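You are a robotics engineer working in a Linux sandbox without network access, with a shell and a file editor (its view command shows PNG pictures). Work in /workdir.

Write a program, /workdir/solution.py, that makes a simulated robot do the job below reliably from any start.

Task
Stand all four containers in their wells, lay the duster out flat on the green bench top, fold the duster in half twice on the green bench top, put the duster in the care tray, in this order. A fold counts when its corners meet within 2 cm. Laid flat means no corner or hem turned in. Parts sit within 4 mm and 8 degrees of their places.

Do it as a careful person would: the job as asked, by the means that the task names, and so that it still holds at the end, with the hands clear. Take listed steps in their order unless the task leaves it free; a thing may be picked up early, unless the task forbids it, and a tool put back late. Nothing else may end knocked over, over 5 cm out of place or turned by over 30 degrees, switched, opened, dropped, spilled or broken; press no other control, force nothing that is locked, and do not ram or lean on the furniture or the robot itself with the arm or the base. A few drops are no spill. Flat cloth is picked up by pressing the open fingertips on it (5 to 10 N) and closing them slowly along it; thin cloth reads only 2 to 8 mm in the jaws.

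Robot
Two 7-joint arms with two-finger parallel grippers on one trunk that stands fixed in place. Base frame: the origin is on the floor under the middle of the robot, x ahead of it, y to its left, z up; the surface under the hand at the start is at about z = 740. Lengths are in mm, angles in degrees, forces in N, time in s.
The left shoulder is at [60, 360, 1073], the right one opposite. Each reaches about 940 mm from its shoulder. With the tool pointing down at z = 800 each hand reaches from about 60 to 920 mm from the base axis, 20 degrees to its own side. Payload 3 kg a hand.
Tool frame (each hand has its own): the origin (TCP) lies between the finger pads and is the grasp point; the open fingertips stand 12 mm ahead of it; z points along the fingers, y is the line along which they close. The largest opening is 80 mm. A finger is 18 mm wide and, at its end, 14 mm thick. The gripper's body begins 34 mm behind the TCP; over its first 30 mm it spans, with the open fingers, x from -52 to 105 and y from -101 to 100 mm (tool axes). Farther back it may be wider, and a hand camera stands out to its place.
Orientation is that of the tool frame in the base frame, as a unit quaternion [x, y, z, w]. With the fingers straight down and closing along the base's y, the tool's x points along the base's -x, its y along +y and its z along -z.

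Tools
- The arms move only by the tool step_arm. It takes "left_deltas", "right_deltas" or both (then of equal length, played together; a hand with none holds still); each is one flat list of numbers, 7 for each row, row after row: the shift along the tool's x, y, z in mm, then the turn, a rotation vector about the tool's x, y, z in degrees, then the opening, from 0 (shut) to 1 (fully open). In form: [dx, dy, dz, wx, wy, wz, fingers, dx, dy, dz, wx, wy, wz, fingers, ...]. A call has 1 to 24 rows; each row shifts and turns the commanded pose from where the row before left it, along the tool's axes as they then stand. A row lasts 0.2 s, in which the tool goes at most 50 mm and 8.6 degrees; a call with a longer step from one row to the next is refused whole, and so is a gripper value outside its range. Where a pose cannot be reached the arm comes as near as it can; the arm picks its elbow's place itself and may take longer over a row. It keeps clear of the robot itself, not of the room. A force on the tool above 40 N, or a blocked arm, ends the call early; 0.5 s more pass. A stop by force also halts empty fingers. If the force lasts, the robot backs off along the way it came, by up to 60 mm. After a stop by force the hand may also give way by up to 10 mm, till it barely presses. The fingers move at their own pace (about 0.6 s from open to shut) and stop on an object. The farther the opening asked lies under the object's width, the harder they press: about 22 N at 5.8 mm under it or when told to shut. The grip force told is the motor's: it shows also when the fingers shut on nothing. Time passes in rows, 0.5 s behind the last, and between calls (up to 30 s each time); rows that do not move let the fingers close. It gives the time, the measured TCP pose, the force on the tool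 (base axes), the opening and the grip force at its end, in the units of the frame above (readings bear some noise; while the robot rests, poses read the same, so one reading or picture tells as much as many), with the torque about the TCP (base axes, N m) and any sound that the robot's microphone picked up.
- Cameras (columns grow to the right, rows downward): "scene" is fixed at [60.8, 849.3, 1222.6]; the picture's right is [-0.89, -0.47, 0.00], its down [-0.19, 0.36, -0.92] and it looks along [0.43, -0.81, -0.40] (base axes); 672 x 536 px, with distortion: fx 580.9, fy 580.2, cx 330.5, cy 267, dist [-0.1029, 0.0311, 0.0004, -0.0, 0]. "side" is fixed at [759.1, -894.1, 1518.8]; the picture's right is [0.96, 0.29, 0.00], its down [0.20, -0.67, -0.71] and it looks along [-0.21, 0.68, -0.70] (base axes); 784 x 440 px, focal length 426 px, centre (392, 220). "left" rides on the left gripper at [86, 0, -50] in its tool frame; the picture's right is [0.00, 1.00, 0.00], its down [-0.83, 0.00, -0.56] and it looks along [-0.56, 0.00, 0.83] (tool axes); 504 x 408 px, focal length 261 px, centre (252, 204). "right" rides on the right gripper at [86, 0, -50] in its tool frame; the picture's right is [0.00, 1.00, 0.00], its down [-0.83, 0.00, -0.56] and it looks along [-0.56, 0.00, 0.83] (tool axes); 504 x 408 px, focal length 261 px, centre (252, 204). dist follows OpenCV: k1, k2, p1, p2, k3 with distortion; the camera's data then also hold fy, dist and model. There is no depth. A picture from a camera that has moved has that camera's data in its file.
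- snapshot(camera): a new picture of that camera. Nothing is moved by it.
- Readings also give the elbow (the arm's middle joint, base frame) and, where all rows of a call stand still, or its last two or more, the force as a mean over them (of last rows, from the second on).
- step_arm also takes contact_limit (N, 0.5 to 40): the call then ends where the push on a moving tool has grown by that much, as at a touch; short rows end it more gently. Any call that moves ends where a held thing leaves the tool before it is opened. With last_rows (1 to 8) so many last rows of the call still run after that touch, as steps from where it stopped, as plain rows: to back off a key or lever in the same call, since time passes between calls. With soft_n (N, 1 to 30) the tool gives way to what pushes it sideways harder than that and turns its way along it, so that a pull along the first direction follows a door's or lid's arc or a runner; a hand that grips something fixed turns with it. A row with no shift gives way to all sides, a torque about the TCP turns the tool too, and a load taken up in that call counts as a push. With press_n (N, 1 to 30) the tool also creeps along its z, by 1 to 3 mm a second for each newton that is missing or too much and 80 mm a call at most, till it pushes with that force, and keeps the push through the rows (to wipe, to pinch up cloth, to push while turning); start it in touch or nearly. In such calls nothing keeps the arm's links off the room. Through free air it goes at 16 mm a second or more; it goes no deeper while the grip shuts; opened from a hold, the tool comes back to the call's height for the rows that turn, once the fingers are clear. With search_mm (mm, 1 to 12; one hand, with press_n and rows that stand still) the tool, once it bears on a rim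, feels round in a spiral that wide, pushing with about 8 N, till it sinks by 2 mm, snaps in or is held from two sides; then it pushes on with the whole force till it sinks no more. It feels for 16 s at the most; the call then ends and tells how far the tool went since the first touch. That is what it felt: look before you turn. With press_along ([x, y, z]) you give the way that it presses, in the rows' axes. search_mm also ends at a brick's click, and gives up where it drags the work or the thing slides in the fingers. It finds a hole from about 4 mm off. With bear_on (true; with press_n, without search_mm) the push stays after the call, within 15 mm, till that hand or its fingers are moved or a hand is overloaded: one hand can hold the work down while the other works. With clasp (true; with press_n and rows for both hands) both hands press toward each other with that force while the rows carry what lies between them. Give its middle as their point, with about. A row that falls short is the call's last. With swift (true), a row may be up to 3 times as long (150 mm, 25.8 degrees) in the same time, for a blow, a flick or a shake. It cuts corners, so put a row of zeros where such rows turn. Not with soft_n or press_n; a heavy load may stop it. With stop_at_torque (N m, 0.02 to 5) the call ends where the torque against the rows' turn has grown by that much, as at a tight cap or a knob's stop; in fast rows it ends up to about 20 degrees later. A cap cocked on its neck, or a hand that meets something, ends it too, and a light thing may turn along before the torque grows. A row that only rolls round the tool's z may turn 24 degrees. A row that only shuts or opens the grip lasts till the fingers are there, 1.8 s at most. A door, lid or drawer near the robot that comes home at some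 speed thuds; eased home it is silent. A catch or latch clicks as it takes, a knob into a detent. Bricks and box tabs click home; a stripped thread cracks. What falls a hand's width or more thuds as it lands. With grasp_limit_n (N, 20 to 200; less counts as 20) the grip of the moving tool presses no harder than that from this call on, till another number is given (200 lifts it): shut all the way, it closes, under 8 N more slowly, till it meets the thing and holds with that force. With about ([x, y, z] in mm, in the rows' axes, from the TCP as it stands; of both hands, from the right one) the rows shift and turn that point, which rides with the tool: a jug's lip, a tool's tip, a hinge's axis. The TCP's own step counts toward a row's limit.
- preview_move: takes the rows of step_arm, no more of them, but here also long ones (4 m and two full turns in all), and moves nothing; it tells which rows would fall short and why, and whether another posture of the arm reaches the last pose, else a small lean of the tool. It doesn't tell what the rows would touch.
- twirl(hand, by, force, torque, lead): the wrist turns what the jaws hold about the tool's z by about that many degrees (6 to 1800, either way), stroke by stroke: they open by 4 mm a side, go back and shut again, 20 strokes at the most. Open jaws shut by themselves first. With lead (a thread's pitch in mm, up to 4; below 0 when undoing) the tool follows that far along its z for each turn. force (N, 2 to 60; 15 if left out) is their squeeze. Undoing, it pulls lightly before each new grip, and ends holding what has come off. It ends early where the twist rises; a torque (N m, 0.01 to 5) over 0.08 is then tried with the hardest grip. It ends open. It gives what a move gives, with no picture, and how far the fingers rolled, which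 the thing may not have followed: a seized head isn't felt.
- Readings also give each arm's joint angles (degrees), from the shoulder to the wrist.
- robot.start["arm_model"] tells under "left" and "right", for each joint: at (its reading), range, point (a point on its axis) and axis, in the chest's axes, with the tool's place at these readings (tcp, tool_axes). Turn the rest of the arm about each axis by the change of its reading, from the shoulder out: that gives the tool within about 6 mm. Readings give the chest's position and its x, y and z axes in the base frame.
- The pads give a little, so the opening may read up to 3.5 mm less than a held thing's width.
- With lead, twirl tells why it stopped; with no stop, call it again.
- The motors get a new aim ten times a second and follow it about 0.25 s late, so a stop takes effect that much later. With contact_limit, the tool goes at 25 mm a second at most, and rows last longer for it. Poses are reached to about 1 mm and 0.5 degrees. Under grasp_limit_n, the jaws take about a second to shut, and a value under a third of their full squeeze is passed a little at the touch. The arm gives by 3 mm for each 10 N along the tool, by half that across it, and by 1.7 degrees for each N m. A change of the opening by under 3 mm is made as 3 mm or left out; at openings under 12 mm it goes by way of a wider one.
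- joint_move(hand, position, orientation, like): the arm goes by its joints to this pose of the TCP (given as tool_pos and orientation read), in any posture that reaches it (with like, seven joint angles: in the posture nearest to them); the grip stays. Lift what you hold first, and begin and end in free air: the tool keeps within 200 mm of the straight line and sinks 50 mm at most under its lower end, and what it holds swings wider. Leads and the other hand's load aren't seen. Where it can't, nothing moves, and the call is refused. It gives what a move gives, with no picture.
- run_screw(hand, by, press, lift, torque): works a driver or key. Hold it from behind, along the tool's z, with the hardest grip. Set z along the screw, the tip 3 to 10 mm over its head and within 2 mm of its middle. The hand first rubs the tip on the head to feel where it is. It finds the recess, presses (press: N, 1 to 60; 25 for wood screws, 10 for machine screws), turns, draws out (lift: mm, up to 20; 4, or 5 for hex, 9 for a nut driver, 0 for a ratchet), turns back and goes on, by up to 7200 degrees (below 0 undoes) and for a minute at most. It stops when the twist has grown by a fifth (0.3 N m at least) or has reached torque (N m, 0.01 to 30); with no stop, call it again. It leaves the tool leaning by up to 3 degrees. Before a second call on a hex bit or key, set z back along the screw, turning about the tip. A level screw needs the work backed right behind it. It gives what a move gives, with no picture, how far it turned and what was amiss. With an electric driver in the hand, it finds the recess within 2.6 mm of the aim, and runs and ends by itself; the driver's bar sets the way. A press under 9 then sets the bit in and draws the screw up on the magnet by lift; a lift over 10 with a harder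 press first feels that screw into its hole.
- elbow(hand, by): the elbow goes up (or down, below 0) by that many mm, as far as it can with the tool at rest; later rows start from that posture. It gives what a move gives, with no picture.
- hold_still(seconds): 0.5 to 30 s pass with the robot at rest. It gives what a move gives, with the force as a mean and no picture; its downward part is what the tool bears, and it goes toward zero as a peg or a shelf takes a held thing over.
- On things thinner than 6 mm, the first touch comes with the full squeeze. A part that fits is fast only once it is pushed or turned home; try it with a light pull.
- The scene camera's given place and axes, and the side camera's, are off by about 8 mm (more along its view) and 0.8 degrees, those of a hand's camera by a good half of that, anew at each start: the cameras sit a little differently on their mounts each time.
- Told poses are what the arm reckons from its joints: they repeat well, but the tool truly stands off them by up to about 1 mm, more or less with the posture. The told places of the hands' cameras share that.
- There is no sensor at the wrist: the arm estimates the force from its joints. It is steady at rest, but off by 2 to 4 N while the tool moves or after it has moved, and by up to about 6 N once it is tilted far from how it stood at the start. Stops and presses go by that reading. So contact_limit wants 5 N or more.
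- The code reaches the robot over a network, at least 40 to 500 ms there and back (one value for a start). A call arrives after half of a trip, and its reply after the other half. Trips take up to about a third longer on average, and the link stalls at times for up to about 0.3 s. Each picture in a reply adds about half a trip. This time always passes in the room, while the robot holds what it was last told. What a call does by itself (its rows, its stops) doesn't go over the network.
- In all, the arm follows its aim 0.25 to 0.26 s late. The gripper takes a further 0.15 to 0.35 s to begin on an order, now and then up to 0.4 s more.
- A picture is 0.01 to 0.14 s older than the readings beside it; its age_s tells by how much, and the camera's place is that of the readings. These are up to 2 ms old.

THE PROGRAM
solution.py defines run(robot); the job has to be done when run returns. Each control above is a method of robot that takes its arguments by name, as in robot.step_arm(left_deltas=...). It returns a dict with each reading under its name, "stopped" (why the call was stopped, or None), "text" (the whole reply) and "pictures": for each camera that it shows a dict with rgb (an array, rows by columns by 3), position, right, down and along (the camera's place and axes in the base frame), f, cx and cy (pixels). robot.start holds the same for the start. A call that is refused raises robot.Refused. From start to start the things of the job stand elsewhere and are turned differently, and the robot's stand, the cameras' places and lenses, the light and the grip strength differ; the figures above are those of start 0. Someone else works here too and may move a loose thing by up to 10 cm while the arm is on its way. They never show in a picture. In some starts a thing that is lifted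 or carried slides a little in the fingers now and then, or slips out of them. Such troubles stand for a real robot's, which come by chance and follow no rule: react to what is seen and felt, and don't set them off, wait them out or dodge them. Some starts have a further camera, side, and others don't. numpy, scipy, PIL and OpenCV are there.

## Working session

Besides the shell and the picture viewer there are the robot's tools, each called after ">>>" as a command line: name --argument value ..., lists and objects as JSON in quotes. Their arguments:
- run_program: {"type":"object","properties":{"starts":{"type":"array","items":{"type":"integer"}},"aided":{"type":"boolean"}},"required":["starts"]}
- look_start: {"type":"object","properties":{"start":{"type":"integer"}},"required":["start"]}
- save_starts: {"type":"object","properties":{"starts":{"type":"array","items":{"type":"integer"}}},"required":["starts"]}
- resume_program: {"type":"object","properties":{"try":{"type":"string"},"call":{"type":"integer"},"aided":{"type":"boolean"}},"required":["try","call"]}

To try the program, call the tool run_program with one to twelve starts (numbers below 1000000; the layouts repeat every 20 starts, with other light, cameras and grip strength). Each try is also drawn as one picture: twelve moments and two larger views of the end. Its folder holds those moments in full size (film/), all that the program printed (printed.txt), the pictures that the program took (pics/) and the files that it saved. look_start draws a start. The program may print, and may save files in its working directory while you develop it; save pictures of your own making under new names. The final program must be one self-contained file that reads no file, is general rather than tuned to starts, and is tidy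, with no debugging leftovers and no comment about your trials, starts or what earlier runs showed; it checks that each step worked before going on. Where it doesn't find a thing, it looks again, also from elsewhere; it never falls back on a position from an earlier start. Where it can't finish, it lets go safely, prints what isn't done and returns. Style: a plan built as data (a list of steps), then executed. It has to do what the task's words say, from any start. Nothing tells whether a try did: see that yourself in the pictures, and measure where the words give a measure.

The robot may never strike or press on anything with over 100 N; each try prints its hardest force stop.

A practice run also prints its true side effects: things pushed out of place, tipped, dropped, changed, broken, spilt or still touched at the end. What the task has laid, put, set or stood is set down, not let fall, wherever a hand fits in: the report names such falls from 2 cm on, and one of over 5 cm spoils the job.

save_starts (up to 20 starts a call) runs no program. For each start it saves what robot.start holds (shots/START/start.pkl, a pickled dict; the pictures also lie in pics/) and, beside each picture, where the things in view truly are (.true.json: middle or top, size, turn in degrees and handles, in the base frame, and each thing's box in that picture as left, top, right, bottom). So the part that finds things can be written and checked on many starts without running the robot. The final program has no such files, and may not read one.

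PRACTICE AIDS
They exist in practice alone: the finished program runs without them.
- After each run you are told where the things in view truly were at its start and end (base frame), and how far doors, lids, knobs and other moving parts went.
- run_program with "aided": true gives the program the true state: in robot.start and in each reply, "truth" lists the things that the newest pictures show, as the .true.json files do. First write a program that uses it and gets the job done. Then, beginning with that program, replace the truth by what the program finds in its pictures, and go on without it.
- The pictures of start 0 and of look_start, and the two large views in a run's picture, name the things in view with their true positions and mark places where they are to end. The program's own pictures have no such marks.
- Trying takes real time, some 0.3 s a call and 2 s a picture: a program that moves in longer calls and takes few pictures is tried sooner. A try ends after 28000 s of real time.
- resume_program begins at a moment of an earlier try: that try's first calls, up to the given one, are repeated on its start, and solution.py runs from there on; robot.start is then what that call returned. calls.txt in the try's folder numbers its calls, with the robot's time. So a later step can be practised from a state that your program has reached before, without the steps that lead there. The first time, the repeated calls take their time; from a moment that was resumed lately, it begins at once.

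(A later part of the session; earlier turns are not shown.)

View /workdir/dev/v.png

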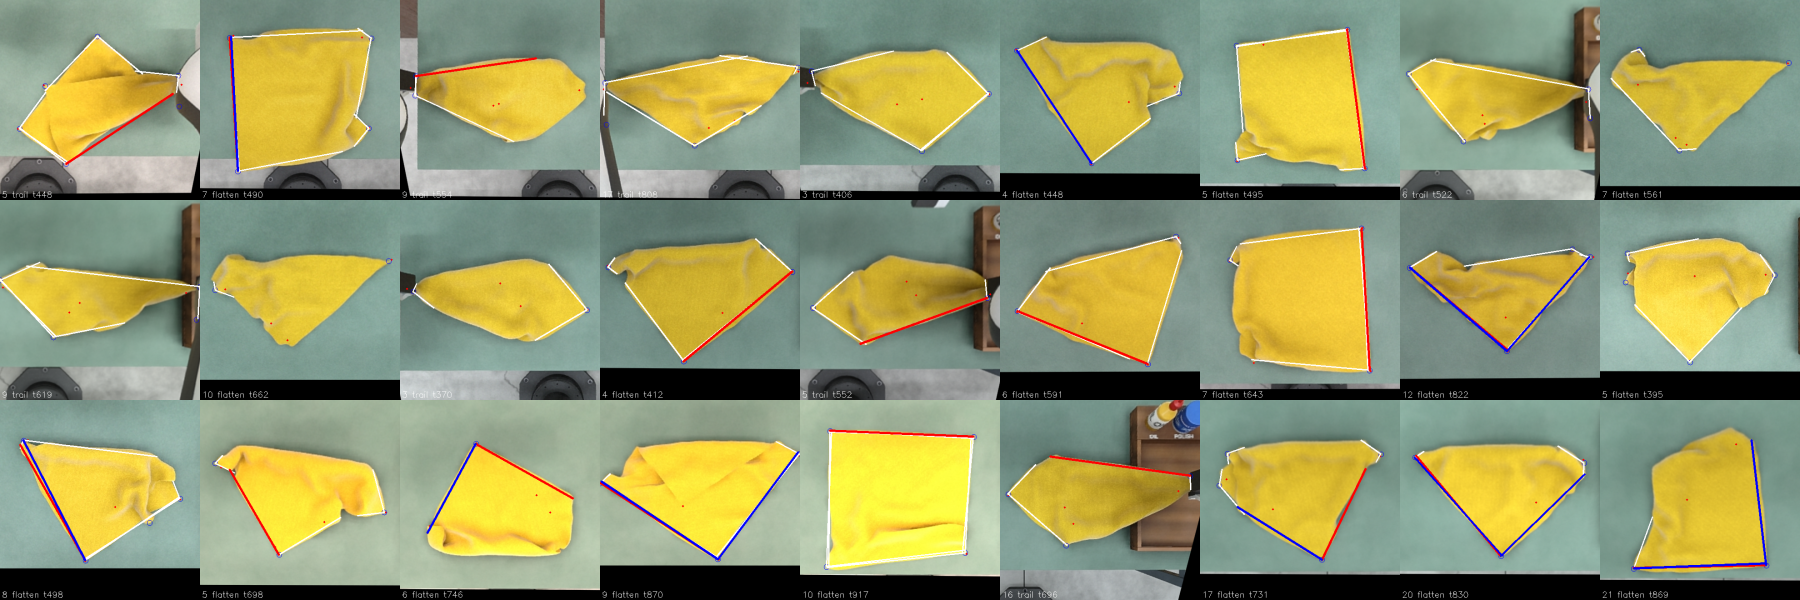

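```bash
cd /workdir && ls && wc -l src/* && cat dev/build.sh && cat dev/tail.py
```

```text
__pycache__
dev
pics
runs
shots
solution.py
src
start0
  144 src/a_head.py
  112 src/b_view.py
  213 src/c_things.py
  140 src/d_cloth.py
  156 src/e_arms.py
  159 src/f_bench.py
  272 src/g_containers.py
  356 src/h_duster.py
   41 src/i_plan.py
 1593 total
#!/bin/bash
# build.sh [final | extra dev code]
cd /workdir; cat src/[a-z]_*.py > solution.py
if [ "$1" != final ]; then cat dev/tail.py >> solution.py; echo "$1" >> solution.py; fi
python3 -m py_compile solution.py && wc -l solution.py


# ================================================================ DEV TAIL
import os, json, time, traceback, pickle, sys
from PIL import Image
np.set_printoptions(precision=1, suppress=True, linewidth=220)
_LOG = open("log.txt", "a", buffering=1); _J = [None]; _T = {}; _T0 = time.time(); _last = {}
FULL = {'wax stick': 'wax stick', 'grease tub': 'grease tub', 'polish pot': 'metal polish pot', 'oil bottle': 'light oil bottle'}
def log(*a): print(f"{_J[0].reading.get('clock', 0):5.0f} #{_last.get('n', 0)}", *a, file=_LOG)
def _wrap(owner, name, after=None, before=None):
    f = owner[name] if isinstance(owner, dict) else getattr(owner, name)
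    def g(*a, **k):
        if before: before(*a, **k)
        r = f(*a, **k)
        if after:
            try: after(r, *a, **k)
            except Exception as e: log("logerr", name, repr(e))
        return r
    owner.__setitem__(name, g) if isinstance(owner, dict) else setattr(owner, name, g)
G = globals()
def _call(r, job, tool, **k):
    _last['n'] = _last.get('n', 0) + 1
    for t in r.get('truth') or []: _T[t['name'] + ('_top' if 'top' in t else '')] = t
    if r.get('stopped') and 'as much as was asked' not in r['stopped']: log('  STOP', r['stopped'][:110], job.place('left'), job.place('right'))
    if tool == 'snapshot':
        p = dict(r['pictures'][k['camera']]); Image.fromarray(p.pop('rgb')).save(f"s{_last['n']:03d}.png")
        pickle.dump((p, k['camera'], job.mounts, job.tints, r.get('truth')), open(f"s{_last['n']:03d}.pkl", 'wb'))
    if tool in ('joint_move', 'elbow'): log('  ', tool, k['hand'], r[k['hand'] + '_joint angles'], job.place(k['hand']))
    if 'out of reach' in r.get('text', ''): log('  REACH', [l[:170] for l in r['text'].split('\n') if 'out of reach' in l], *[f"{job.place(h).round()} q {np.round(job.reading[h + '_joint angles']).astype(int)}" for h in HANDS])
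    if r.get('sound'): log('  sound', r['sound'])
    if time.time() - _T0 > LIMIT: raise KeyboardInterrupt
_wrap(Arms, 'call', _call)
_wrap(Job, '__init__', lambda r, job, robot: _J.__setitem__(0, job))
def dtruth():
    d = _T.get('duster')
    if not d: return ''
    C = np.array(d['own_corners']); s = norm(C - np.roll(C, -1, 0))
    return f"T {' '.join('(%d,%d,%d)' % tuple(c) for c in C - [0, 0, 740])} sides {s.round()} max {norm(C[:, None] - C).max():.0f} open {d['lies_open']} top {d['top_z'] - 740:.0f}"
_n = [0]
def plan_picture(view, cloth, tag):
    c = (cloth.outline.min(0) + cloth.outline.max(0)) / 2
    X, Y = np.meshgrid(c[0] + np.arange(220, -220, -1.), c[1] + np.arange(220, -220, -1.), indexing='ij')
    uv = view.project(at(np.stack([X, Y], -1), 742)).astype(np.float32)
    im = cv2.remap(view.rgb, uv[..., 0] - .5, uv[..., 1] - .5, cv2.INTER_LINEAR).clip(0, 255).astype(np.uint8)
    px = lambda q: (int(round(c[1] + 220 - q[1])), int(round(c[0] + 220 - q[0])))
    for k in cloth.corners(): cv2.circle(im, px(cloth.outline[k]), 6, (0, 0, 255), 1)
    if 'duster' in _T:
        for i, q in enumerate(_T['duster']['own_corners']): cv2.circle(im, px(q), 2, (255, 0, 0), -1)
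    _n[0] += 1; cv2.putText(im, f"{_n[0]} {tag} t{_J[0].reading['clock']:.0f}", (4, 434), 0, .6, (255, 255, 255), 1)
    Image.fromarray(im).save(f"d{_n[0]:02d}.png")
def _cloth(r, cloth, view, z=742):
    tag = [f.name for f in traceback.extract_stack() if f.name not in ('g', '_cloth', '__init__', 'see_duster')][-1]
    plan_picture(view, cloth, tag); b = cloth.box(0)
    pickle.dump(cloth.outline, open(f"o{_n[0]:02d}.pkl", "wb"))
    log(f"cloth {_n[0]} {tag} whole {int(cloth.whole)} area {cloth.area / 316 ** 2:.2f} L {b.lengths} W {b.widths} ang {b.angle:.1f} stray {b.stray:.1f} blunt {b.blunt:.1f} hems {len(cloth.hems())} near {b.corners[[0, 3], 0] - _J[0].front}", dtruth())
_wrap(Cloth, '__init__', _cloth)
def _survey(job):
    log('survey front %.1f end %.1f wall %.1f' % (job.front, job.end, job.wall), 'tray', job.tray.middle, round(job.tray.angle, 2), 'T', _T.get('care tray', {}).get('centre'), 'mounts', *[m.round(2).tolist() for m in job.mounts.values()])
def _sight(r, job, view, c):
    t = _T.get(FULL[c.name], {})
    if r: log(f"  sight {c.name} {r.foot} {'' if r.stands else 'LYING %.0f' % heading(r.axis)} {r.match:.2f} T {t.get('centre')} {t.get('tilt') or ''}")
    else: log('  sight', c.name, 'none', t.get('centre'))
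_wrap(G, 'sight', _sight)
_wrap(G, 'pick_up', lambda r, job, g, c, s: log('  picked w', job.width(g.hand)), lambda job, g, c, s: log('pick', c.name, g.hand, g.pose.place, 'yaw %.0f' % yaw_of(g.hand, g.pose.attitude), 'lean %.0f' % np.degrees(np.arccos(min(1,-g.pose.attitude.apply(UP)[2]))), g.stands, 'merit %.0f' % g.merit))
_wrap(G, 'set_down', lambda r, job, h, c, p: log('  set down', p.place, 'yaw %.0f' % yaw_of(h, p.attitude)))
def _held(r, job, view, c, seat):
    t = _T.get(FULL[c.name], {})
    log('  held seat', seat, 'foot-tcp', r - job.place('right'), 'mid', r + UP * c.height / 2, 'T', t.get('centre'), t.get('tilt'), 'well', job.well(c), 'lift %.1f' % job.tray.lift, 'share %.2f' % _last['share'])
_wrap(G, 'held_foot', _held)
_wrap(G, 'fit_tray', lambda r, *a: _last.__setitem__('share', r[1]))
_wrap(Arms, 'touch', lambda r, job, h, s, f=6: log('  touch', r, job.place(h), job.reading[h + '_contact_force']))
_wrap(G, 'stands_in_well', lambda r, job, v, c: log('  in well', c.name, r, _T.get(FULL[c.name], {}).get('centre'), _T.get(FULL[c.name], {}).get('tilt'), 'tray', _T.get('care tray', {}).get('centre')))
_wrap(G, 'pinch', lambda r, job, s: log('  pinched', [job.width(h) for h in s]), lambda job, s: log('pinch', {h: (q.round().tolist(), round(heading(r))) for h, (q, r) in s.items()}))
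_wrap(G, 'lay', None, lambda job, way: log('lay', way, 'span %.0f' % norm(job.place('left') - job.place('right'))))
_wrap(G, 'scoop', lambda r, job, hs, t: log('  scooped', [job.width(h) for h in hs]))
_wrap(G, 'slide', None, lambda job, a, b, *r: log('slide', a[0], round(a[1], 1), '->', b[0], round(b[1], 1)))
_print = print
def print(*a, **k):
    if k: return _print(*a, **k)
    log('==', *a)
    if a[0].startswith('done'): _last['done'] = a[0][6:40]
    else:
        _last['sb'] = _last.get('sb', 0) + 1
        if _last['sb'] >= MAXSB: raise KeyboardInterrupt
def _state(job):
    with open('state.pkl', 'ab') as f: pickle.dump((_last['n'], {k: getattr(job, k) for k in ('mounts', 'tints', 'front', 'end', 'wall', 'duster_at', 'packet_angle')}, (job.tray.middle, job.tray.angle), len(job.stowed)), f)
for _i, _s in enumerate(PLAN):
    def _do(job, f=_s.do, i=_i):
        f(job)
        if i == 0: _survey(job)
        _state(job)
    object.__setattr__(_s, 'do', _do)
def resume(folder, done):
    """begin after so many finished steps of that try"""
    with open(f'/workdir/runs/{folder}/state.pkl', 'rb') as f: st = [pickle.load(f) for _ in range(done)][-1]
    def setup(r, job, robot):
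        vars(job).update(st[1]); job.tray = Tray(*st[2]); job.stowed = list(CONTAINERS[:st[3]]); _last['n'] = st[0]
    _wrap(Job, '__init__', setup)
    done_first = [True]
    for s in PLAN[:done]:
        def skip(job, f=s.do, k=[0]):
            k[0] += 1
            if k[0] > 1: f(job)
        object.__setattr__(s, 'do', skip)
_run = run
def run(robot):
    try: _run(robot)
    except KeyboardInterrupt: _print('TIME')
    except Exception: log(traceback.format_exc()); _print(traceback.format_exc()[-500:])
    _print(f"last done: {_last.get('done')}; setbacks {_last.get('sb', 0)}; end {_J[0].reading['clock']:.0f}s real {time.time() - _T0:.0f}s cpu {time.process_time():.0f}")
LIMIT = 3000; MAXSB = 8
```

```bash
cd /workdir && cat src/a_head.py src/b_view.py src/c_things.py
```

```text
"""Stand the containers in their wells, then flatten the duster, fold it twice and lay it in the tray.

Lengths are in mm and angles in degrees, in the base frame unless a name says otherwise.
"""
from collections import Counter
from contextlib import suppress
from dataclasses import dataclass, replace
from functools import partial
from itertools import permutations, product
from typing import Callable

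import cv2
import numpy as np
from scipy.ndimage import gaussian_filter1d, map_coordinates, minimum_filter1d
from scipy.optimize import least_squares, minimize
from scipy.spatial.transform import Rotation

HANDS = ("left", "right")
SIDE = {"left": 1, "right": -1}
OTHER = {"left": "right", "right": "left"}
SHOULDER = {hand: np.array([60.0, 360.0 * SIDE[hand], 1073.0]) for hand in HANDS}
CAMERA_ON_TOOL = np.array([86.0, 0.0, -50.0])
FINGERTIP = 12.0
FULL_OPENING = 80.0
WRIST = 228.0                                   # from the TCP back to the wrist
WRIST_REACH = 795.0
YAW_MIDDLE = {"left": -65, "right": 55}         # each hand can turn about 160 degrees either way from here
PARKED_JOINTS = (0, -35, -15, 150, -10, 62, -70)
FINGER_ROW = 272                                # below this row the fingers stand in a hand camera's picture
BODY = np.array([[-52.0, -101.0, -150.0], [105.0, 101.0, -34.0]])      # a box round the gripper's body, in tool axes
UP = np.array([0.0, 0.0, 1.0])

BENCH_Z = 740.0
TRAVEL_Z = BENCH_Z + 150                        # the empty fingers clear everything on the bench
CARRY_Z = BENCH_Z + 122                         # so does a container's foot
HOVER = 110.0
FOOT = 28.0                                     # so much of a held container shows below the fingers
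SURVEY_VIEWS = ((150, 1160, 0), (40, 1000, 0), (190, 1000, 90), (60, 1160, 125), (300, 1160, -75), (40, 1000, -75))
CLOTH_SIDE = 316.0
PINCH_OPENING = 64.0
SCOOP_TILT = 20.0
STRIP_OVERHANG = 17.0
PACKET_OVERHANG = 20.0

# The tray in its own frame: x runs from the open bed to the block with the wells.
TRAY_HALF = np.array([150.0, 120.0])
TRAY_CORNERS = TRAY_HALF * [[1, 1], [1, -1], [-1, -1], [-1, 1]]
TRAY_TOP = BENCH_Z + 28
TRAY_FLOOR = BENCH_Z + 8
TRAY_BED = np.array([-31.0, 0.0])
TRAY_BED_HALF = 110.0


@dataclass(frozen=True)
class Container:
    name: str
    parts: tuple        # (bottom height, top height, bottom radius, top radius, colour), from the foot up
    colour: str         # the colour that gives it away
    grip_height: float
    lying_grip: tuple   # to stand it up: the hand's pitch, and the grip's distance from its foot and height over the bench
    well: tuple         # x, y and radius of its well in the tray's frame

    @property
    def radius(self):
        return max(part[2] for part in self.parts)

    @property
    def height(self):
        return self.parts[-1][1]

    def slice(self, low, high):
        """The piece of it between these heights."""
        return replace(self, parts=tuple((max(part[0], low), min(part[1], high), *part[2:])
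                                         for part in self.parts if part[0] < high and part[1] > low))


CONTAINERS = (
    Container("wax stick", ((0, 62, 12, 12, "green"),), "green", 42, (-46, 55, 19), (115, -90.3, 13.2)),
    Container("grease tub", ((0, 50, 15, 15, "red"), (50, 60, 15, 15, "grey")), "red", 42, (-49, 51, 22.5), (115, -37.6, 16.2)),
    Container("polish pot", ((0, 21, 22.5, 22.5, "grey"), (21, 53, 23, 23, "blue")), "blue", 38, (-55, 42, 29), (115, 24.5, 24.2)),
    Container("oil bottle", ((0, 23, 16.5, 16.5, "yellow"), (23, 50, 16.5, 16.5, "grey"), (50, 60, 16.5, 16.5, "yellow"),
                             (60, 72, 16.5, 8, "yellow"), (72, 85, 8.3, 8.3, "red"), (85, 100, 3, 2, "red")),
              "red", 84, (-48, 56, 22), (115, 86.9, 17.7)),
)


class Setback(Exception):
    """A step did not go as it should and is to be tried again."""


class Unfolded(Setback):
    """The duster has lost its shape and has to be laid flat anew."""


# ---------------------------------------------------------------- geometry

def norm(v):
    return np.linalg.norm(v, axis=-1)


def unit(v):
    return v / np.maximum(norm(v), 1e-9)[..., None]


def heading(v):
    return np.degrees(np.arctan2(v[1], v[0]))


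def towards(angle):
    return np.array([np.cos(np.radians(angle)), np.sin(np.radians(angle))])


def across(v):
    return np.stack([-v[..., 1], v[..., 0]], -1)


def wrap(angle, middle=0.0, period=360.0):
    return (angle - middle + period / 2) % period - period / 2 + middle


def at(xy, z):
    xy = np.asarray(xy, float)[..., :2]
    return np.concatenate([xy, np.broadcast_to(np.asarray(z, float), xy.shape[:-1])[..., None]], -1)


def turn(axis, angle):
    return Rotation.from_euler(axis, angle, degrees=True)


def attitude(yaw=0.0, pitch=0.0):
    """Fingers down; at yaw 0 the camera is on the robot's side; pitch swings the fingers away from the camera."""
    return turn("z", yaw) * turn("y", 180 - pitch)


def fit_line(points):
    """A point on the line through most of the points, its direction, and which points lie on it."""
    ends = np.random.default_rng(0).integers(len(points), size=(60, 2))
    ends = ends[ends[:, 0] != ends[:, 1]]
    normals = across(unit(points[ends[:, 0]] - points[ends[:, 1]]))
    near = abs(np.einsum("kpi,ki->kp", points[None] - points[ends[:, :1]], normals)) < 1.5
    on_line = near[near.sum(1).argmax()]
    middle = points[on_line].mean(0)
    return middle, np.linalg.svd(points[on_line] - middle, full_matrices=False)[2][0], on_line


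# ---------------------------------------------------------------- pictures

class View:
    """A hand camera's picture, its pose corrected for how the camera sits on its mount, and its colours."""

    def __init__(self, picture, mount, bench_tint=None):
        self.rgb = np.asarray(picture["rgb"], np.float32)
        self.focal = picture["f"]
        self.centre = np.array([picture["cx"], picture["cy"]])
        self.told_place = np.array(picture["position"], float)
        self.told_axes = np.array([picture["right"], picture["down"], picture["along"]], float).T
        self.seat(mount)
        self.sort_colours(bench_tint)

    def seat(self, mount):
        self.place = self.told_place + self.told_axes @ mount[:3]
        self.axes = self.told_axes @ Rotation.from_rotvec(mount[3:], degrees=True).as_matrix()

    def sort_colours(self, tint):
        """Colours are judged against the bench's own, which takes out exposure and cast."""
        logs = np.log(cv2.GaussianBlur(self.rgb, (0, 0), 0.8) + 6)
        chroma = logs[..., ::2] - logs[..., 1:2]
        sample = chroma[::3, ::3].reshape(-1, 2)
        if tint is None:
            tint = np.median(sample[sample[:, 0] < np.percentile(sample[:, 0], 15)], 0)
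        for _ in range(3):
            alike = norm(sample - tint) < 0.06
            if alike.mean() > 0.05:
                tint = np.median(sample[alike], 0)
        self.tint = tint
        u, v = np.moveaxis(chroma - tint, -1, 0)
        bench = np.hypot(u, v) < 0.07
        yellow = (v < -0.11) & (u > 0.02) & (u < 0.25 - 0.25 * v)
        red = (u > 0.5) & (v > -0.25 * u)
        self.masks = {
            "bench": bench, "yellow": yellow, "red": red,
            "wood": (u > 0.24) & (v < 0.03) & ~yellow & ~red,
            "blue": (v > 0.24) & (u < 0.12),
            "green": (u < -0.1) & (v < -0.06),
            "grey": (np.hypot(u - 0.13, v - 0.09) < 0.12) & ~bench,
        }

    def project(self, points):
        local = (np.asarray(points, float) - self.place) @ self.axes
        return self.centre + self.focal * local[..., :2] / np.maximum(local[..., 2:], 1e-3)

    def rays(self, pixels):
        return at((np.asarray(pixels, float) - self.centre) / self.focal, 1.0) @ self.axes.T

    def on_plane(self, pixels, z):
        rays = self.rays(pixels)
        return (self.place + rays * (z - self.place[2]) / np.minimum(rays[..., 2:], -1e-3))[..., :2]

    def shows(self, pixels, margin=3):
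        height, width = self.rgb.shape[:2]
        return (abs(pixels[..., 0] - width / 2) < width / 2 - margin) & (abs(pixels[..., 1] - height / 2) < height / 2 - margin)

    @staticmethod
    def sample(image, pixels):
        where = [pixels[..., 1] - 0.5, pixels[..., 0] - 0.5]
        if image.ndim == 2:
            return map_coordinates(image.astype(np.float32), where, order=1, mode="nearest")
        return np.stack([map_coordinates(image[..., k], where, order=1, mode="nearest") for k in range(3)], -1)

    def find_edges(self, pixels, outward, reach, inside=None, outside=None):
        """Slide each pixel along its normal to the strongest edge; gives the new pixels and the edges' strength.

        With masks given, only edges count that have those colours on their inner and outer side.
        """
        steps = np.arange(-reach - 3, reach + 3.01, 0.5)
        probes = pixels[:, None] + outward[:, None] * steps[:, None]
        slope = norm(gaussian_filter1d(self.sample(self.rgb, probes), 1.6, axis=1, order=1)) * 2
        score = slope[:, 6:-6].copy()
        if inside is not None:
            score *= self.sample(inside, probes[:, :-12]) > 0.5
        if outside is not None:
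            score *= self.sample(outside, probes[:, 12:]) > 0.5
        rows, best = np.arange(len(pixels)), score.argmax(1) + 6
        low, peak, high = (slope[rows, best + k] for k in (-1, 0, 1))
        shift = steps[best] + 0.25 * (low - high) / np.minimum(low - 2 * peak + high, -1e-6)
        found = pixels + outward * shift[:, None]
        valid = (peak >= np.maximum(low, high)) & self.shows(found)
        return found, score.max(1) * valid


def bench_pixels(view):
    """The bench top's points in this picture."""
    mask = cv2.morphologyEx(view.masks["bench"].astype(np.uint8), cv2.MORPH_OPEN, np.ones((5, 5), np.uint8))
    count, labels, stats, _ = cv2.connectedComponentsWithStats(mask)
    rows, columns = np.nonzero(np.isin(labels, [k for k in range(1, count) if stats[k, 4] > 4000]))
    return view.on_plane(np.stack([columns, rows], -1) + 0.5, BENCH_Z)


def bench_edge(view, outward, position):
    """Two pixels far apart on the bench's edge that faces outward, sought near position; None if too little shows."""
    outward = np.array(outward, float)
    line = at(abs(outward) * position + np.outer(np.arange(-1100, 1100, 4), across(outward)), BENCH_Z)
    pixels = view.project(line)
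    normals = across(unit(view.project(line + at(across(outward), 0)) - pixels))
    normals *= np.sign(np.sum(normals * (view.project(line + at(outward, 0)) - pixels), -1))[:, None]
    seen = view.shows(pixels)
    if seen.sum() < 20 or (view.place - line[0])[:2] @ outward > 0:
        return None
    found, strength = view.find_edges(pixels[seen], normals[seen], 18, view.masks["bench"], ~view.masks["bench"])
    found = found[strength > 4]
    if len(found) < 20:
        return None
    middle, direction, on_line = fit_line(found)
    span = np.percentile((found[on_line] - middle) @ direction, [5, 95])
    return middle + np.outer(span, direction) if on_line.sum() >= 20 and np.ptp(span) > 90 else None


# ---------------------------------------------------------------- finding the tray and the containers

def snap_to_edges(view, outline, start, sigma, reaches, find_edges):
    """Adjust a model's values until its outline(values) -> (points, outward points) lies on the picture's edges.

    Gives the values, the outline's pixels, and which of these lie on an edge.
    """
    values = np.array(start, float)
    for reach in reaches:
        points, outer = outline(values)
        pixels = view.project(points)
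        normals = unit(view.project(outer) - pixels)
        found, strength = find_edges(pixels, normals, reach)
        used = view.shows(pixels) & (strength > 3)

        def gaps(trial):
            return np.sum((view.project(outline(trial, values)[0]) - found) * normals, -1)

        fit = least_squares(lambda trial: np.r_[gaps(trial)[used] / 0.5, (trial - start) / sigma], values, loss="cauchy", x_scale=sigma)
        on_edge, values = used & (abs(gaps(fit.x)) < 1), fit.x
    return values, pixels, on_edge


@dataclass
class Tray:
    middle: np.ndarray
    angle: float
    lift: float = 0.0       # how much higher than it is the tray seems in the picture it was fitted to

    def spot(self, local):
        local = np.asarray(local, float)
        return self.middle + local[..., :1] * towards(self.angle) + local[..., 1:2] * towards(self.angle + 90)

    def local(self, xy):
        offset = np.asarray(xy, float)[..., :2] - self.middle
        return np.stack([offset @ towards(self.angle), offset @ towards(self.angle + 90)], -1)

    def distance(self, xy):
        return norm(np.maximum(abs(self.local(xy)) - TRAY_HALF, 0))


def rough_tray(view, area, angles):
    """The best match of the tray's shape with the wood seen inside area = (x0, y0, x1, y1)."""
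    pitch = 3.0
    xs, ys = np.arange(area[0], area[2], pitch), np.arange(area[1], area[3], pitch)
    pixels = view.project(at(np.stack(np.meshgrid(xs, ys, indexing="ij"), -1), TRAY_TOP - 6))
    wood, bench = (view.sample(view.masks[name], pixels) * view.shows(pixels) for name in ("wood", "bench"))
    offsets = np.stack(np.meshgrid(*[np.arange(-70, 71) * pitch] * 2, indexing="ij"), -1)
    best = (-np.inf, None)
    for angle in angles:
        gap = Tray(np.zeros(2), angle).distance(offsets)
        inner, band = (gap == 0).astype(np.float32), ((gap > 0) & (gap < 20)).astype(np.float32)
        score = cv2.filter2D(wood - bench, -1, inner - band, borderType=cv2.BORDER_CONSTANT) / (inner + band).sum()
        i, j = np.unravel_index(score.argmax(), score.shape)
        if score[i, j] > best[0]:
            best = (score[i, j], Tray(np.array([xs[i], ys[j]]), angle))
    return best[1] if best[0] > 0.3 else None


def fit_tray(view, guess, free_wells):
    """The tray's pose from its silhouette and the rims of its empty wells, and how much of those was seen."""
    eye = guess.local(view.place)
    ring = np.stack([towards(a) for a in range(0, 360, 8)])
    local = [np.array(well[:2]) + well[2] * ring for well in free_wells]
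    outward, heights = [ring] * len(local), [np.full(len(ring), TRAY_TOP)] * len(local)
    for normal in np.array([[1, 0], [-1, 0], [0, 1], [0, -1]]):
        side = (normal + np.outer(np.linspace(-0.9, 0.9, 25), across(normal))) * TRAY_HALF
        local.append(side)
        outward.append(np.tile(normal, (len(side), 1)))
        heights.append(np.full(len(side), BENCH_Z if (eye - side[0]) @ normal > 0 else TRAY_TOP))
    local, outward, heights = map(np.concatenate, (local, outward, heights))

    def outline(values, _=None):
        tray = Tray(values[:2], values[2])
        return at(tray.spot(local), heights + values[3]), at(tray.spot(local + outward), heights + values[3])

    def find_edges(pixels, normals, reach):
        rims, wood = len(free_wells) * len(ring), view.masks["wood"]
        return map(np.concatenate, zip(view.find_edges(pixels[:rims], normals[:rims], reach),
                                       view.find_edges(pixels[rims:], normals[rims:], reach, wood, ~wood)))

    start, sigma = np.r_[guess.middle, guess.angle, 0], np.array([10, 10, 3, ((view.place[2] - TRAY_TOP) / 240) ** 2])
    values, pixels, on_edge = snap_to_edges(view, outline, start, sigma, (10, 6, 3, 2), find_edges)
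    bare = cv2.dilate((view.masks["wood"] | view.masks["bench"]).astype(np.uint8), np.ones((5, 5), np.uint8))
    unhidden = view.shows(pixels) & (view.sample(bare, pixels) > 0.5)
    return Tray(values[:2], values[2], values[3]), on_edge.sum() / max(unhidden.sum(), 50)


def fit_mount(views, front, end, tray):
    """How a camera sits on its mount, from how its views disagree about the bench's edges and the tray.

    Gives the mount and where this camera then sees the front edge and the left end.
    """
    edges, trays = [], []
    for view in views:
        for axis, outward, position in ((0, (-1, 0), front), (1, (0, 1), end)):
            pixels = bench_edge(view, outward, position)
            if pixels is not None:
                edges.append((view, axis, pixels))
        if view.shows(view.project(at(tray.spot(TRAY_CORNERS * 0.6), TRAY_TOP))).all():
            seen, share = fit_tray(view, tray, [container.well for container in CONTAINERS])
            if share > 0.6:
                trays.append((view, view.project(at(seen.spot(TRAY_CORNERS), TRAY_TOP + seen.lift))))
    if sum(axis == 0 for _, axis, _ in edges) < 4:
        raise Setback("the bench's front edge was not seen often enough")
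    start = np.r_[np.zeros(6), front, end, tray.middle, tray.angle]

    def misfit(values):
        for view in views:
            view.seat(values[:6])
        errors = [view.on_plane(pixels, BENCH_Z)[:, axis] - values[6 + axis] for view, axis, pixels in edges]
        errors += [(view.on_plane(pixels, TRAY_TOP) - Tray(values[8:10], values[10]).spot(TRAY_CORNERS)).ravel() / 1.5
                   for view, pixels in trays]
        return np.r_[np.concatenate(errors) / 0.6, (values - start) / [4, 4, 5, 0.5, 0.5, 0.5, 30, 30, 30, 30, 10]]

    values = least_squares(misfit, start, loss="soft_l1", f_scale=2).x
    return values[:6], values[6], values[7]


def rings(foot, axis, heights, radii, count=36):
    """Circles about a container's axis, and the outward direction at each of their points."""
    first = unit(np.cross(axis, [0.6, 0.64, 0.48]))
    angles = np.linspace(0, 2 * np.pi, count, endpoint=False)[:, None]
    spokes = np.cos(angles) * first + np.sin(angles) * np.cross(axis, first)
    return foot + np.asarray(heights, float)[:, None, None] * axis + np.asarray(radii, float)[:, None, None] * spokes, spokes


def surface(container, foot, axis):
    return np.vstack([rings(foot, axis, np.linspace(*part[:2], 4), np.linspace(*part[2:4], 4), 16)[0].reshape(-1, 3)
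                      for part in container.parts])


def colour_match(view, container, foot, axis):
    """How well the picture's colours agree with the container in this pose: 1 at best, about 0 on bare bench."""
    parts = sorted(container.parts, key=lambda part: part[0] * np.sign((view.place - foot) @ axis))
    hulls = [view.project(rings(foot, axis, part[:2], part[2:4], 16)[0].reshape(-1, 3)) for part in parts]
    low, high = (np.clip(bound, 0, view.rgb.shape[1::-1]).astype(int)
                 for bound in (np.min(hulls, (0, 1)) - 5, np.max(hulls, (0, 1)) + 6))
    if (high - low).min() < 8:
        return 0.0
    drawing = np.zeros((high - low)[::-1], np.uint8)
    for number, hull in enumerate(hulls, 1):
        cv2.fillConvexPoly(drawing, cv2.convexHull(((hull - low - 0.5) * 8).astype(np.int32)), number, shift=3)
    window = np.s_[low[1]:high[1], low[0]:high[0]]
    hits = sum(view.masks[part[4]][window][drawing == number].sum() for number, part in enumerate(parts, 1))
    fringe = (cv2.dilate(drawing, np.ones((7, 7), np.uint8)) > 0) & (drawing == 0)
    spill = view.masks[container.colour][window][fringe].sum()
    return (hits - spill) / max(cv2.contourArea(cv2.convexHull(np.concatenate(hulls).astype(np.float32))), (drawing > 0).sum(), 1)


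def fit_container(view, container, pose, start, sigma, up_to=np.inf):
    """Fit the values of pose(values) -> (foot, axis): by colours first, then by the silhouette of its round body."""
    start, sigma, shape = np.array(start, float), np.array(sigma, float), container.slice(0, up_to)
    simplex = np.vstack([start, start + np.diag(sigma / 2)])
    rough = minimize(lambda values: -colour_match(view, shape, *pose(values)), start, method="Nelder-Mead",
                     options={"initial_simplex": simplex, "xatol": 0.5, "fatol": 0.01, "maxfev": 90})
    if -rough.fun < 0.4:
        return rough.x, -rough.fun
    top = max(part[1] for part in shape.parts if part[3] > container.radius - 1)
    heights = np.linspace(0, top, 16)

    def outline(values, seen_at=None):
        foot, axis = pose(values if seen_at is None else seen_at)
        points, spokes = rings(foot, axis, heights, [container.radius] * len(heights), 72)
        facing = np.sum((view.place - points[0]) * spokes, -1) > 0
        keep = np.zeros(points.shape[:2], bool)
        keep[:, facing != np.roll(facing, 1)] = True
        keep[0, facing] = True
        keep[-1, ~facing] = top == container.height
        points, spokes = rings(*pose(values), heights, [container.radius] * len(heights), 72)
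        return points[keep], (points + spokes)[keep]

    return snap_to_edges(view, outline, rough.x, sigma, (3, 2), view.find_edges)[0], -rough.fun


@dataclass
class Sighting:
    foot: np.ndarray
    axis: np.ndarray
    match: float

    @property
    def stands(self):
        return self.axis[2] > 0.9


def find_container(view, container, floor=BENCH_Z):
    """Where the container stands or lies on the bench in this picture, if it is there."""
    count, _, stats, middles = cv2.connectedComponentsWithStats(view.masks[container.colour].astype(np.uint8))
    blobs = [k for k in np.argsort(-stats[:, 4]) if k and stats[k, 4] >= 12][:4]
    marked = max((part for part in container.parts if part[4] == container.colour), key=lambda part: part[2])
    level = (marked[0] + marked[1]) / 2

    def standing(values):
        return at(values, floor), UP

    def lying(values):
        axis = at(towards(values[2]), 0)
        return at(values, floor + container.radius) - level * axis, axis

    sightings = []
    for pixel in middles[blobs] + 0.5:
        values, match = fit_container(view, container, standing, view.on_plane(pixel, floor + level), [8, 8])
        sightings.append(Sighting(*standing(values), match))
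        if match < 0.85:
            xy = view.on_plane(pixel, floor + container.radius)
            angle = max(range(0, 360, 20), key=lambda a: colour_match(view, container, *lying([*xy, a])))
            values, match = fit_container(view, container, lying, [*xy, angle], [8, 8, 20])
            sightings.append(Sighting(*lying(values), match - 0.08))
    best = max(sightings, key=lambda sighting: sighting.match, default=None)
    return best if best and best.match > 0.5 else None
```

```bash
cd /workdir && cat src/d_cloth.py src/e_arms.py
```

```text
# ---------------------------------------------------------------- finding the duster

@dataclass
class Box:
    """A rectangle-like outline; its corners run anticlockwise from the one behind and to the right of its heading."""
    corners: np.ndarray
    stray: float            # how far the outline strays from the four straight sides
    blunt: float            # how far the outline stays from the corners

    @property
    def middle(self):
        return self.corners.mean(0)

    @property
    def angle(self):
        a, b, c, d = self.corners
        return heading(b + c - a - d - across(c + d - a - b))

    @property
    def lengths(self):
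        return norm(self.corners[[1, 2]] - self.corners[[0, 3]])

    @property
    def widths(self):
        return norm(self.corners[[3, 2]] - self.corners[[0, 1]])

    def measures(self, length, width, slack):
        return abs(self.lengths - length).max() < slack and abs(self.widths - width).max() < slack


class Cloth:
    """The duster's outline on the bench, anticlockwise in steps of 2 mm."""

    def __init__(self, view, z=BENCH_Z + 2):
        mask = cv2.morphologyEx(view.masks["yellow"].astype(np.uint8), cv2.MORPH_OPEN, np.ones((3, 3), np.uint8))
        contours = cv2.findContours(mask, cv2.RETR_EXTERNAL, cv2.CHAIN_APPROX_NONE)[0]
        contour = max(contours, key=cv2.contourArea, default=None)
        if contour is None or cv2.contourArea(contour) < 1500:
            raise Setback("the duster is not in sight")
        pixels = gaussian_filter1d(contour[:, 0] + 0.5, 1.0, axis=0, mode="wrap")
        self.whole = view.shows(pixels, 4).all() and pixels[:, 1].max() < FINGER_ROW
        normals = unit(across(np.roll(pixels, -2, 0) - np.roll(pixels, 2, 0)))
        found, strength = view.find_edges(pixels, normals, 2)
        pixels = gaussian_filter1d(np.where(strength[:, None] > 4, found, pixels), 1.0, axis=0, mode="wrap")
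        points = view.on_plane(np.vstack([pixels, pixels[:1]]), z)
        run = np.r_[0, np.cumsum(norm(np.diff(points, axis=0)))]
        self.outline = np.stack([np.interp(np.arange(0, run[-1], 2), run, points[:, k]) for k in (0, 1)], -1)
        moments = cv2.moments(self.outline.astype(np.float32))
        self.area = moments["m00"]
        self.middle = np.array([moments["m10"], moments["m01"]]) / self.area
        if cv2.contourArea(self.outline.astype(np.float32), True) < 0:
            self.outline = self.outline[::-1]

    def depth(self, points):
        """How far inside the outline the points lie."""
        corner = self.outline.min(0) - 2
        drawing = np.zeros(np.ptp(self.outline, axis=0).astype(int)[::-1] + 5, np.uint8)
        cv2.fillPoly(drawing, [np.round(self.outline - corner).astype(np.int32)], 1)
        return View.sample(cv2.distanceTransform(drawing, cv2.DIST_L2, 5), points - corner + 0.5) - 0.5

    def farthest(self, scores):
        return self.outline[np.argmax(scores)]

    def pinches(self, wish, ridge, within):
        """The pinch (spot, ridge) nearest to wish that has cloth under both fingertips, in a list; empty if there is none."""
        spots = wish + np.stack(np.meshgrid(*[np.arange(-within, within + 1, 2)] * 2), -1).reshape(-1, 2)
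        finger = across(ridge) * (PINCH_OPENING / 2 + 2)
        spots = spots[self.depth(np.stack([spots - finger, spots, spots + finger])).min(0) >= 5]
        return [(spot, ridge) for spot in spots[np.argsort(norm(spots - wish))[:1]]]

    def tip_pinches(self, tip):
        """Pinches near this tip of the outline, the nearest first."""
        inward = heading(self.outline[norm(self.outline - tip) < 60].mean(0) - tip)
        pinches = [(norm(pinch[0] - tip) + abs(skew) / 8, pinch) for skew in (0, 25, -25, 45, -45, 70, -70, 90)
                   for pinch in self.pinches(tip + towards(inward) * 20, towards(inward + skew), 50)]
        return [pinch for _, pinch in sorted(pinches, key=lambda item: item[0])]

    def angles(self, arm):
        """The inner angle at each point of the outline, between the points so many mm before and after it."""
        before, after = (np.roll(self.outline, k * arm // 2, 0) - self.outline for k in (1, -1))
        return (heading(before.T) - heading(after.T)) % 360

    def corners(self):
        sharpness = self.angles(16) + self.angles(40)
        return np.nonzero((sharpness < 250) & (sharpness == minimum_filter1d(sharpness, 31, mode="wrap")))[0]

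    def skew(self):
        """How far the outline is from a square corner at each of its points."""
        return abs(self.angles(24) - 90) / 2 + abs(self.angles(60) - 90) / 2

    def straight_run(self, start, way):
        """The points from this one on, anticlockwise (way 1) or clockwise (-1), for as long as the outline runs straight."""
        arc = np.roll(self.outline, -start, 0)[np.arange(min(200, len(self.outline) // 2)) * way]
        for count in range(len(arc), 10, -1):
            chord, last = arc[count - 1] - arc[0], unit(arc[count - 1] - arc[count - 9])
            if abs((arc[:count] - arc[0]) @ across(unit(chord))).max() < 2 + norm(chord) / 28 and last @ unit(chord) > 0.9:
                break
        return arc[:count]

    def hems(self):
        """Straight hems as pairs of ends, the best first: whole ones between square corners, then long stretches from one."""
        skew, hems = self.skew(), []
        square = [corner for corner in self.corners() if skew[corner] < 25]
        for first, second in permutations(square, 2):
            arc = np.roll(self.outline, -first, 0)[:(second - first) % len(self.outline) + 1]
            chord = arc[-1] - arc[0]
            bow = abs((arc - arc[0]) @ across(unit(chord))).max()
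            if -22 < norm(chord) - CLOTH_SIDE < 12 and bow < 18:
                hems.append((abs(norm(chord) - CLOTH_SIDE + 3) + bow + max(skew[first], skew[second]), arc[0], arc[-1]))
        for corner, way in product(square, (1, -1)):
            arc = self.straight_run(corner, way)
            length = norm(arc[-1] - arc[0])
            if 215 < length < CLOTH_SIDE + 12 and skew[corner] < 18:
                hems.append((30 + skew[corner] + abs(CLOTH_SIDE - length) / 3, arc[0], arc[-1]))
        return [hem[1:] for hem in sorted(hems, key=lambda hem: hem[0]) if hem[0] < min(hem[0] for hem in hems) + 12]

    def box(self, near_angle):
        """The four straight sides that fit the outline, headed as nearly along near_angle as they allow."""
        rough = cv2.boxPoints(cv2.minAreaRect(self.outline.astype(np.float32))).astype(float)
        angle = wrap(heading(rough[1] - rough[0]), near_angle, 90)
        normals = np.stack([towards(angle + 90 * k) for k in (-1, 0, 1, 2)])
        gaps = (rough @ normals.T).max(0) - self.outline @ normals.T
        lines, stray = [], 0.0
        for side in range(4):
            points = self.outline[(gaps.argmin(1) == side) & (gaps[:, side - 1] > 15) & (gaps[:, side - 3] > 15)]
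            if len(points) < 5:
                return Box(rough, np.inf, np.inf)
            middle = points.mean(0)
            normal = np.linalg.svd(points - middle, full_matrices=False)[2][1]
            lines.append(np.r_[normal, middle @ normal])
            stray = max(stray, abs((points - middle) @ normal).max())
        pairs = [np.array([lines[side - 1], lines[side]]) for side in range(4)]
        corners = np.array([np.linalg.lstsq(pair[:, :2], pair[:, 2], rcond=None)[0] for pair in pairs])
        return Box(corners, stray, max(norm(self.outline - corner).min() for corner in corners))

    def lies_flat(self):
        box = self.box(0)
        return box.measures(CLOTH_SIDE, CLOTH_SIDE, 9) and box.stray < 9 and box.blunt < 8


# ---------------------------------------------------------------- moving the arms

@dataclass
class Pose:
    """Where a hand is to go; what is left out stays as it is."""
    place: np.ndarray = None
    attitude: Rotation = None
    opening: float = None

    def shifted(self, shift):
        return Pose(self.place + shift, self.attitude, self.opening)


def reaches(hand, pose):
    return norm(pose.place - pose.attitude.apply([0, 0, WRIST]) - SHOULDER[hand]) < WRIST_REACH


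def leaning(hand, pose):
    """The pose with the fingers leant away from the shoulder as far as it takes to reach it."""
    axis = at(-across(unit((pose.place - SHOULDER[hand])[:2])), 0)
    for angle in range(0, 32, 2):
        leant = Pose(pose.place, Rotation.from_rotvec(axis * angle, degrees=True) * pose.attitude, pose.opening)
        if reaches(hand, leant):
            break
    return leant


def yaw_of(hand, rotation):
    return wrap(heading(rotation.apply([0, 1, 0])) - 90, YAW_MIDDLE[hand])


def between(hand, start, end, share):
    """A pose part of the way; the hand turns the way round that its wrist allows."""
    yaws = [yaw_of(hand, pose.attitude) for pose in (start, end)]
    first, last = (turn("z", -yaw) * pose.attitude for yaw, pose in zip(yaws, (start, end)))
    lean = first * Rotation.from_rotvec((first.inv() * last).as_rotvec() * share)
    return Pose(start.place + (end.place - start.place) * share, turn("z", np.interp(share, (0, 1), yaws)) * lean, end.opening)


class Arms:
    def __init__(self, robot):
        self.robot = robot
        self.reading = dict(robot.start)
        self.opening = {hand: FULL_OPENING for hand in HANDS}
        self.wall = np.inf

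    def pose(self, hand):
        return Pose(np.array(self.reading[hand + "_tool_pos"], float),
                    Rotation.from_quat(self.reading[hand + "_orientation"]), self.opening[hand])

    def place(self, hand):
        return self.pose(hand).place

    def width(self, hand):
        return self.reading[hand + "_grip_width"]

    def holds(self, hand):
        return self.opening[hand] == 0 and self.width(hand) > 0.6

    def call(self, tool, **arguments):
        reply = getattr(self.robot, tool)(**arguments)
        self.reading.update(reply)
        return reply

    def play(self, tracks, **options):
        """Run whole poses, one for each row and hand; gives the reason if the robot stopped early."""
        rows = {}
        for hand, track in tracks.items():
            rows[hand] = [[*a.attitude.inv().apply(b.place - a.place),
                           *(a.attitude.inv() * b.attitude).as_rotvec(degrees=True), b.opening / FULL_OPENING]
                          for a, b in zip([self.pose(hand)] + track, track)]
        for first in range(0, len(track), 24):
            deltas = {hand + "_deltas": np.ravel(rows[hand][first:first + 24]).tolist() for hand in rows}
            stopped = self.call("step_arm", **deltas, **options)["stopped"]
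            self.opening.update({hand: tracks[hand][:first + 24][-1].opening for hand in tracks})
            if stopped:
                return stopped
        return None

    def tracks(self, ways, step, rest):
        """Cut the hands' ways into rows; the ways' legs are run together."""
        tracks = {hand: [self.pose(hand)] for hand in ways}
        for leg in zip(*ways.values()):
            ends, rows = {}, 0
            for hand, wish in zip(ways, leg):
                start = tracks[hand][-1]
                ends[hand] = Pose(*(old if new is None else new for old, new in zip(vars(start).values(), vars(wish).values())))
                tenth = between(hand, start, ends[hand], 0.1)
                rows = max(rows, norm(ends[hand].place - start.place) / step, ends[hand].opening != start.opening,
                           np.degrees((start.attitude.inv() * tenth.attitude).magnitude()) * 10 / 7.8)
            shares = np.linspace(0, 1, int(np.ceil(rows - 1e-6)) + 1)[1:]
            for hand in ways:
                start = tracks[hand][-1]
                tracks[hand] += [between(hand, start, ends[hand], share) for share in shares]
        return {hand: (track[1:] or track) + track[-1:] * rest for hand, track in tracks.items()}

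    def move(self, ways, step=45, rest=0, slack=8):
        """Move along the ways, hand -> poses, by so many mm a row, and make sure that the hands got there."""
        tracks = self.tracks(ways, step, rest)
        stopped = self.play(tracks)
        if stopped:
            raise Setback(stopped)
        for hand, track in tracks.items():
            if norm(self.place(hand) - track[-1].place) > slack:
                raise Setback(f"the {hand} hand fell short of {track[-1].place.round()}")

    def go(self, hand, *poses, **options):
        self.move({hand: poses}, **options)

    def rise(self, hands, by, step=30):
        self.move({hand: [Pose(self.place(hand) + UP * by)] for hand in hands}, step, slack=np.inf)

    def arch(self, hand, goal, height=TRAVEL_Z):
        """A way up clear of everything on the bench, across with room to turn, and down to the goal."""
        def raised(place, room=-np.inf):
            return np.array([min(place[0], self.wall - room), place[1], max(place[2], height)])

        return [Pose(raised(self.place(hand))), Pose(raised(self.place(hand), 160)),
                replace(goal, place=raised(goal.place, 160)), Pose(raised(goal.place)), goal]

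    def travel(self, goals, height=TRAVEL_Z, rest=0):
        for hand in goals:
            if self.opening[hand] > 0 and abs(self.swing(hand)) > 45:
                self.park(hand)
        self.move({hand: self.arch(hand, goal, height) for hand, goal in goals.items()}, rest=rest)

    def swing(self, hand):
        """The roll of the upper arm; as it grows, the elbow gets into the other arm's way."""
        return self.reading[hand + "_joint angles"][2]

    def park(self, hand):
        """Take the empty hand aside, and give its arm a plain posture again."""
        goal = Pose(np.array([400.0, SIDE[hand] * 520, 1060]), attitude(-SIDE[hand] * 60), FULL_OPENING)
        if norm(self.place(hand) - goal.place) > 20:
            self.move({hand: self.arch(hand, goal)}, slack=np.inf)
        if abs(self.swing(hand) - PARKED_JOINTS[2]) > 18:
            try:
                self.call("joint_move", hand=hand, position=goal.place.tolist(), orientation=goal.attitude.as_quat().tolist(),
                          like=list(PARKED_JOINTS))
            except self.robot.Refused:
                self.call("elbow", hand=hand, by=200)

    def touch(self, hand, shift, force=6):
        """Move by shift at most, gently, and tell whether the hand met something."""
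        return bool(self.play(self.tracks({hand: [Pose(self.place(hand) + shift)]}, 5, 0), contact_limit=force))

    def shut_pressing(self, hands, force):
        """Press the open fingertips on what is under them and shut them slowly along it."""
        for _ in range(3):
            openings = {hand: np.interp(range(16), (7, 13), (min(self.opening[hand], self.width(hand)), 0)) for hand in hands}
            tracks = {hand: [replace(self.pose(hand), opening=opening) for opening in openings[hand]] for hand in hands}
            if not self.play(tracks, press_n=force):
                return
            self.opening.update({hand: self.width(hand) for hand in hands})
```

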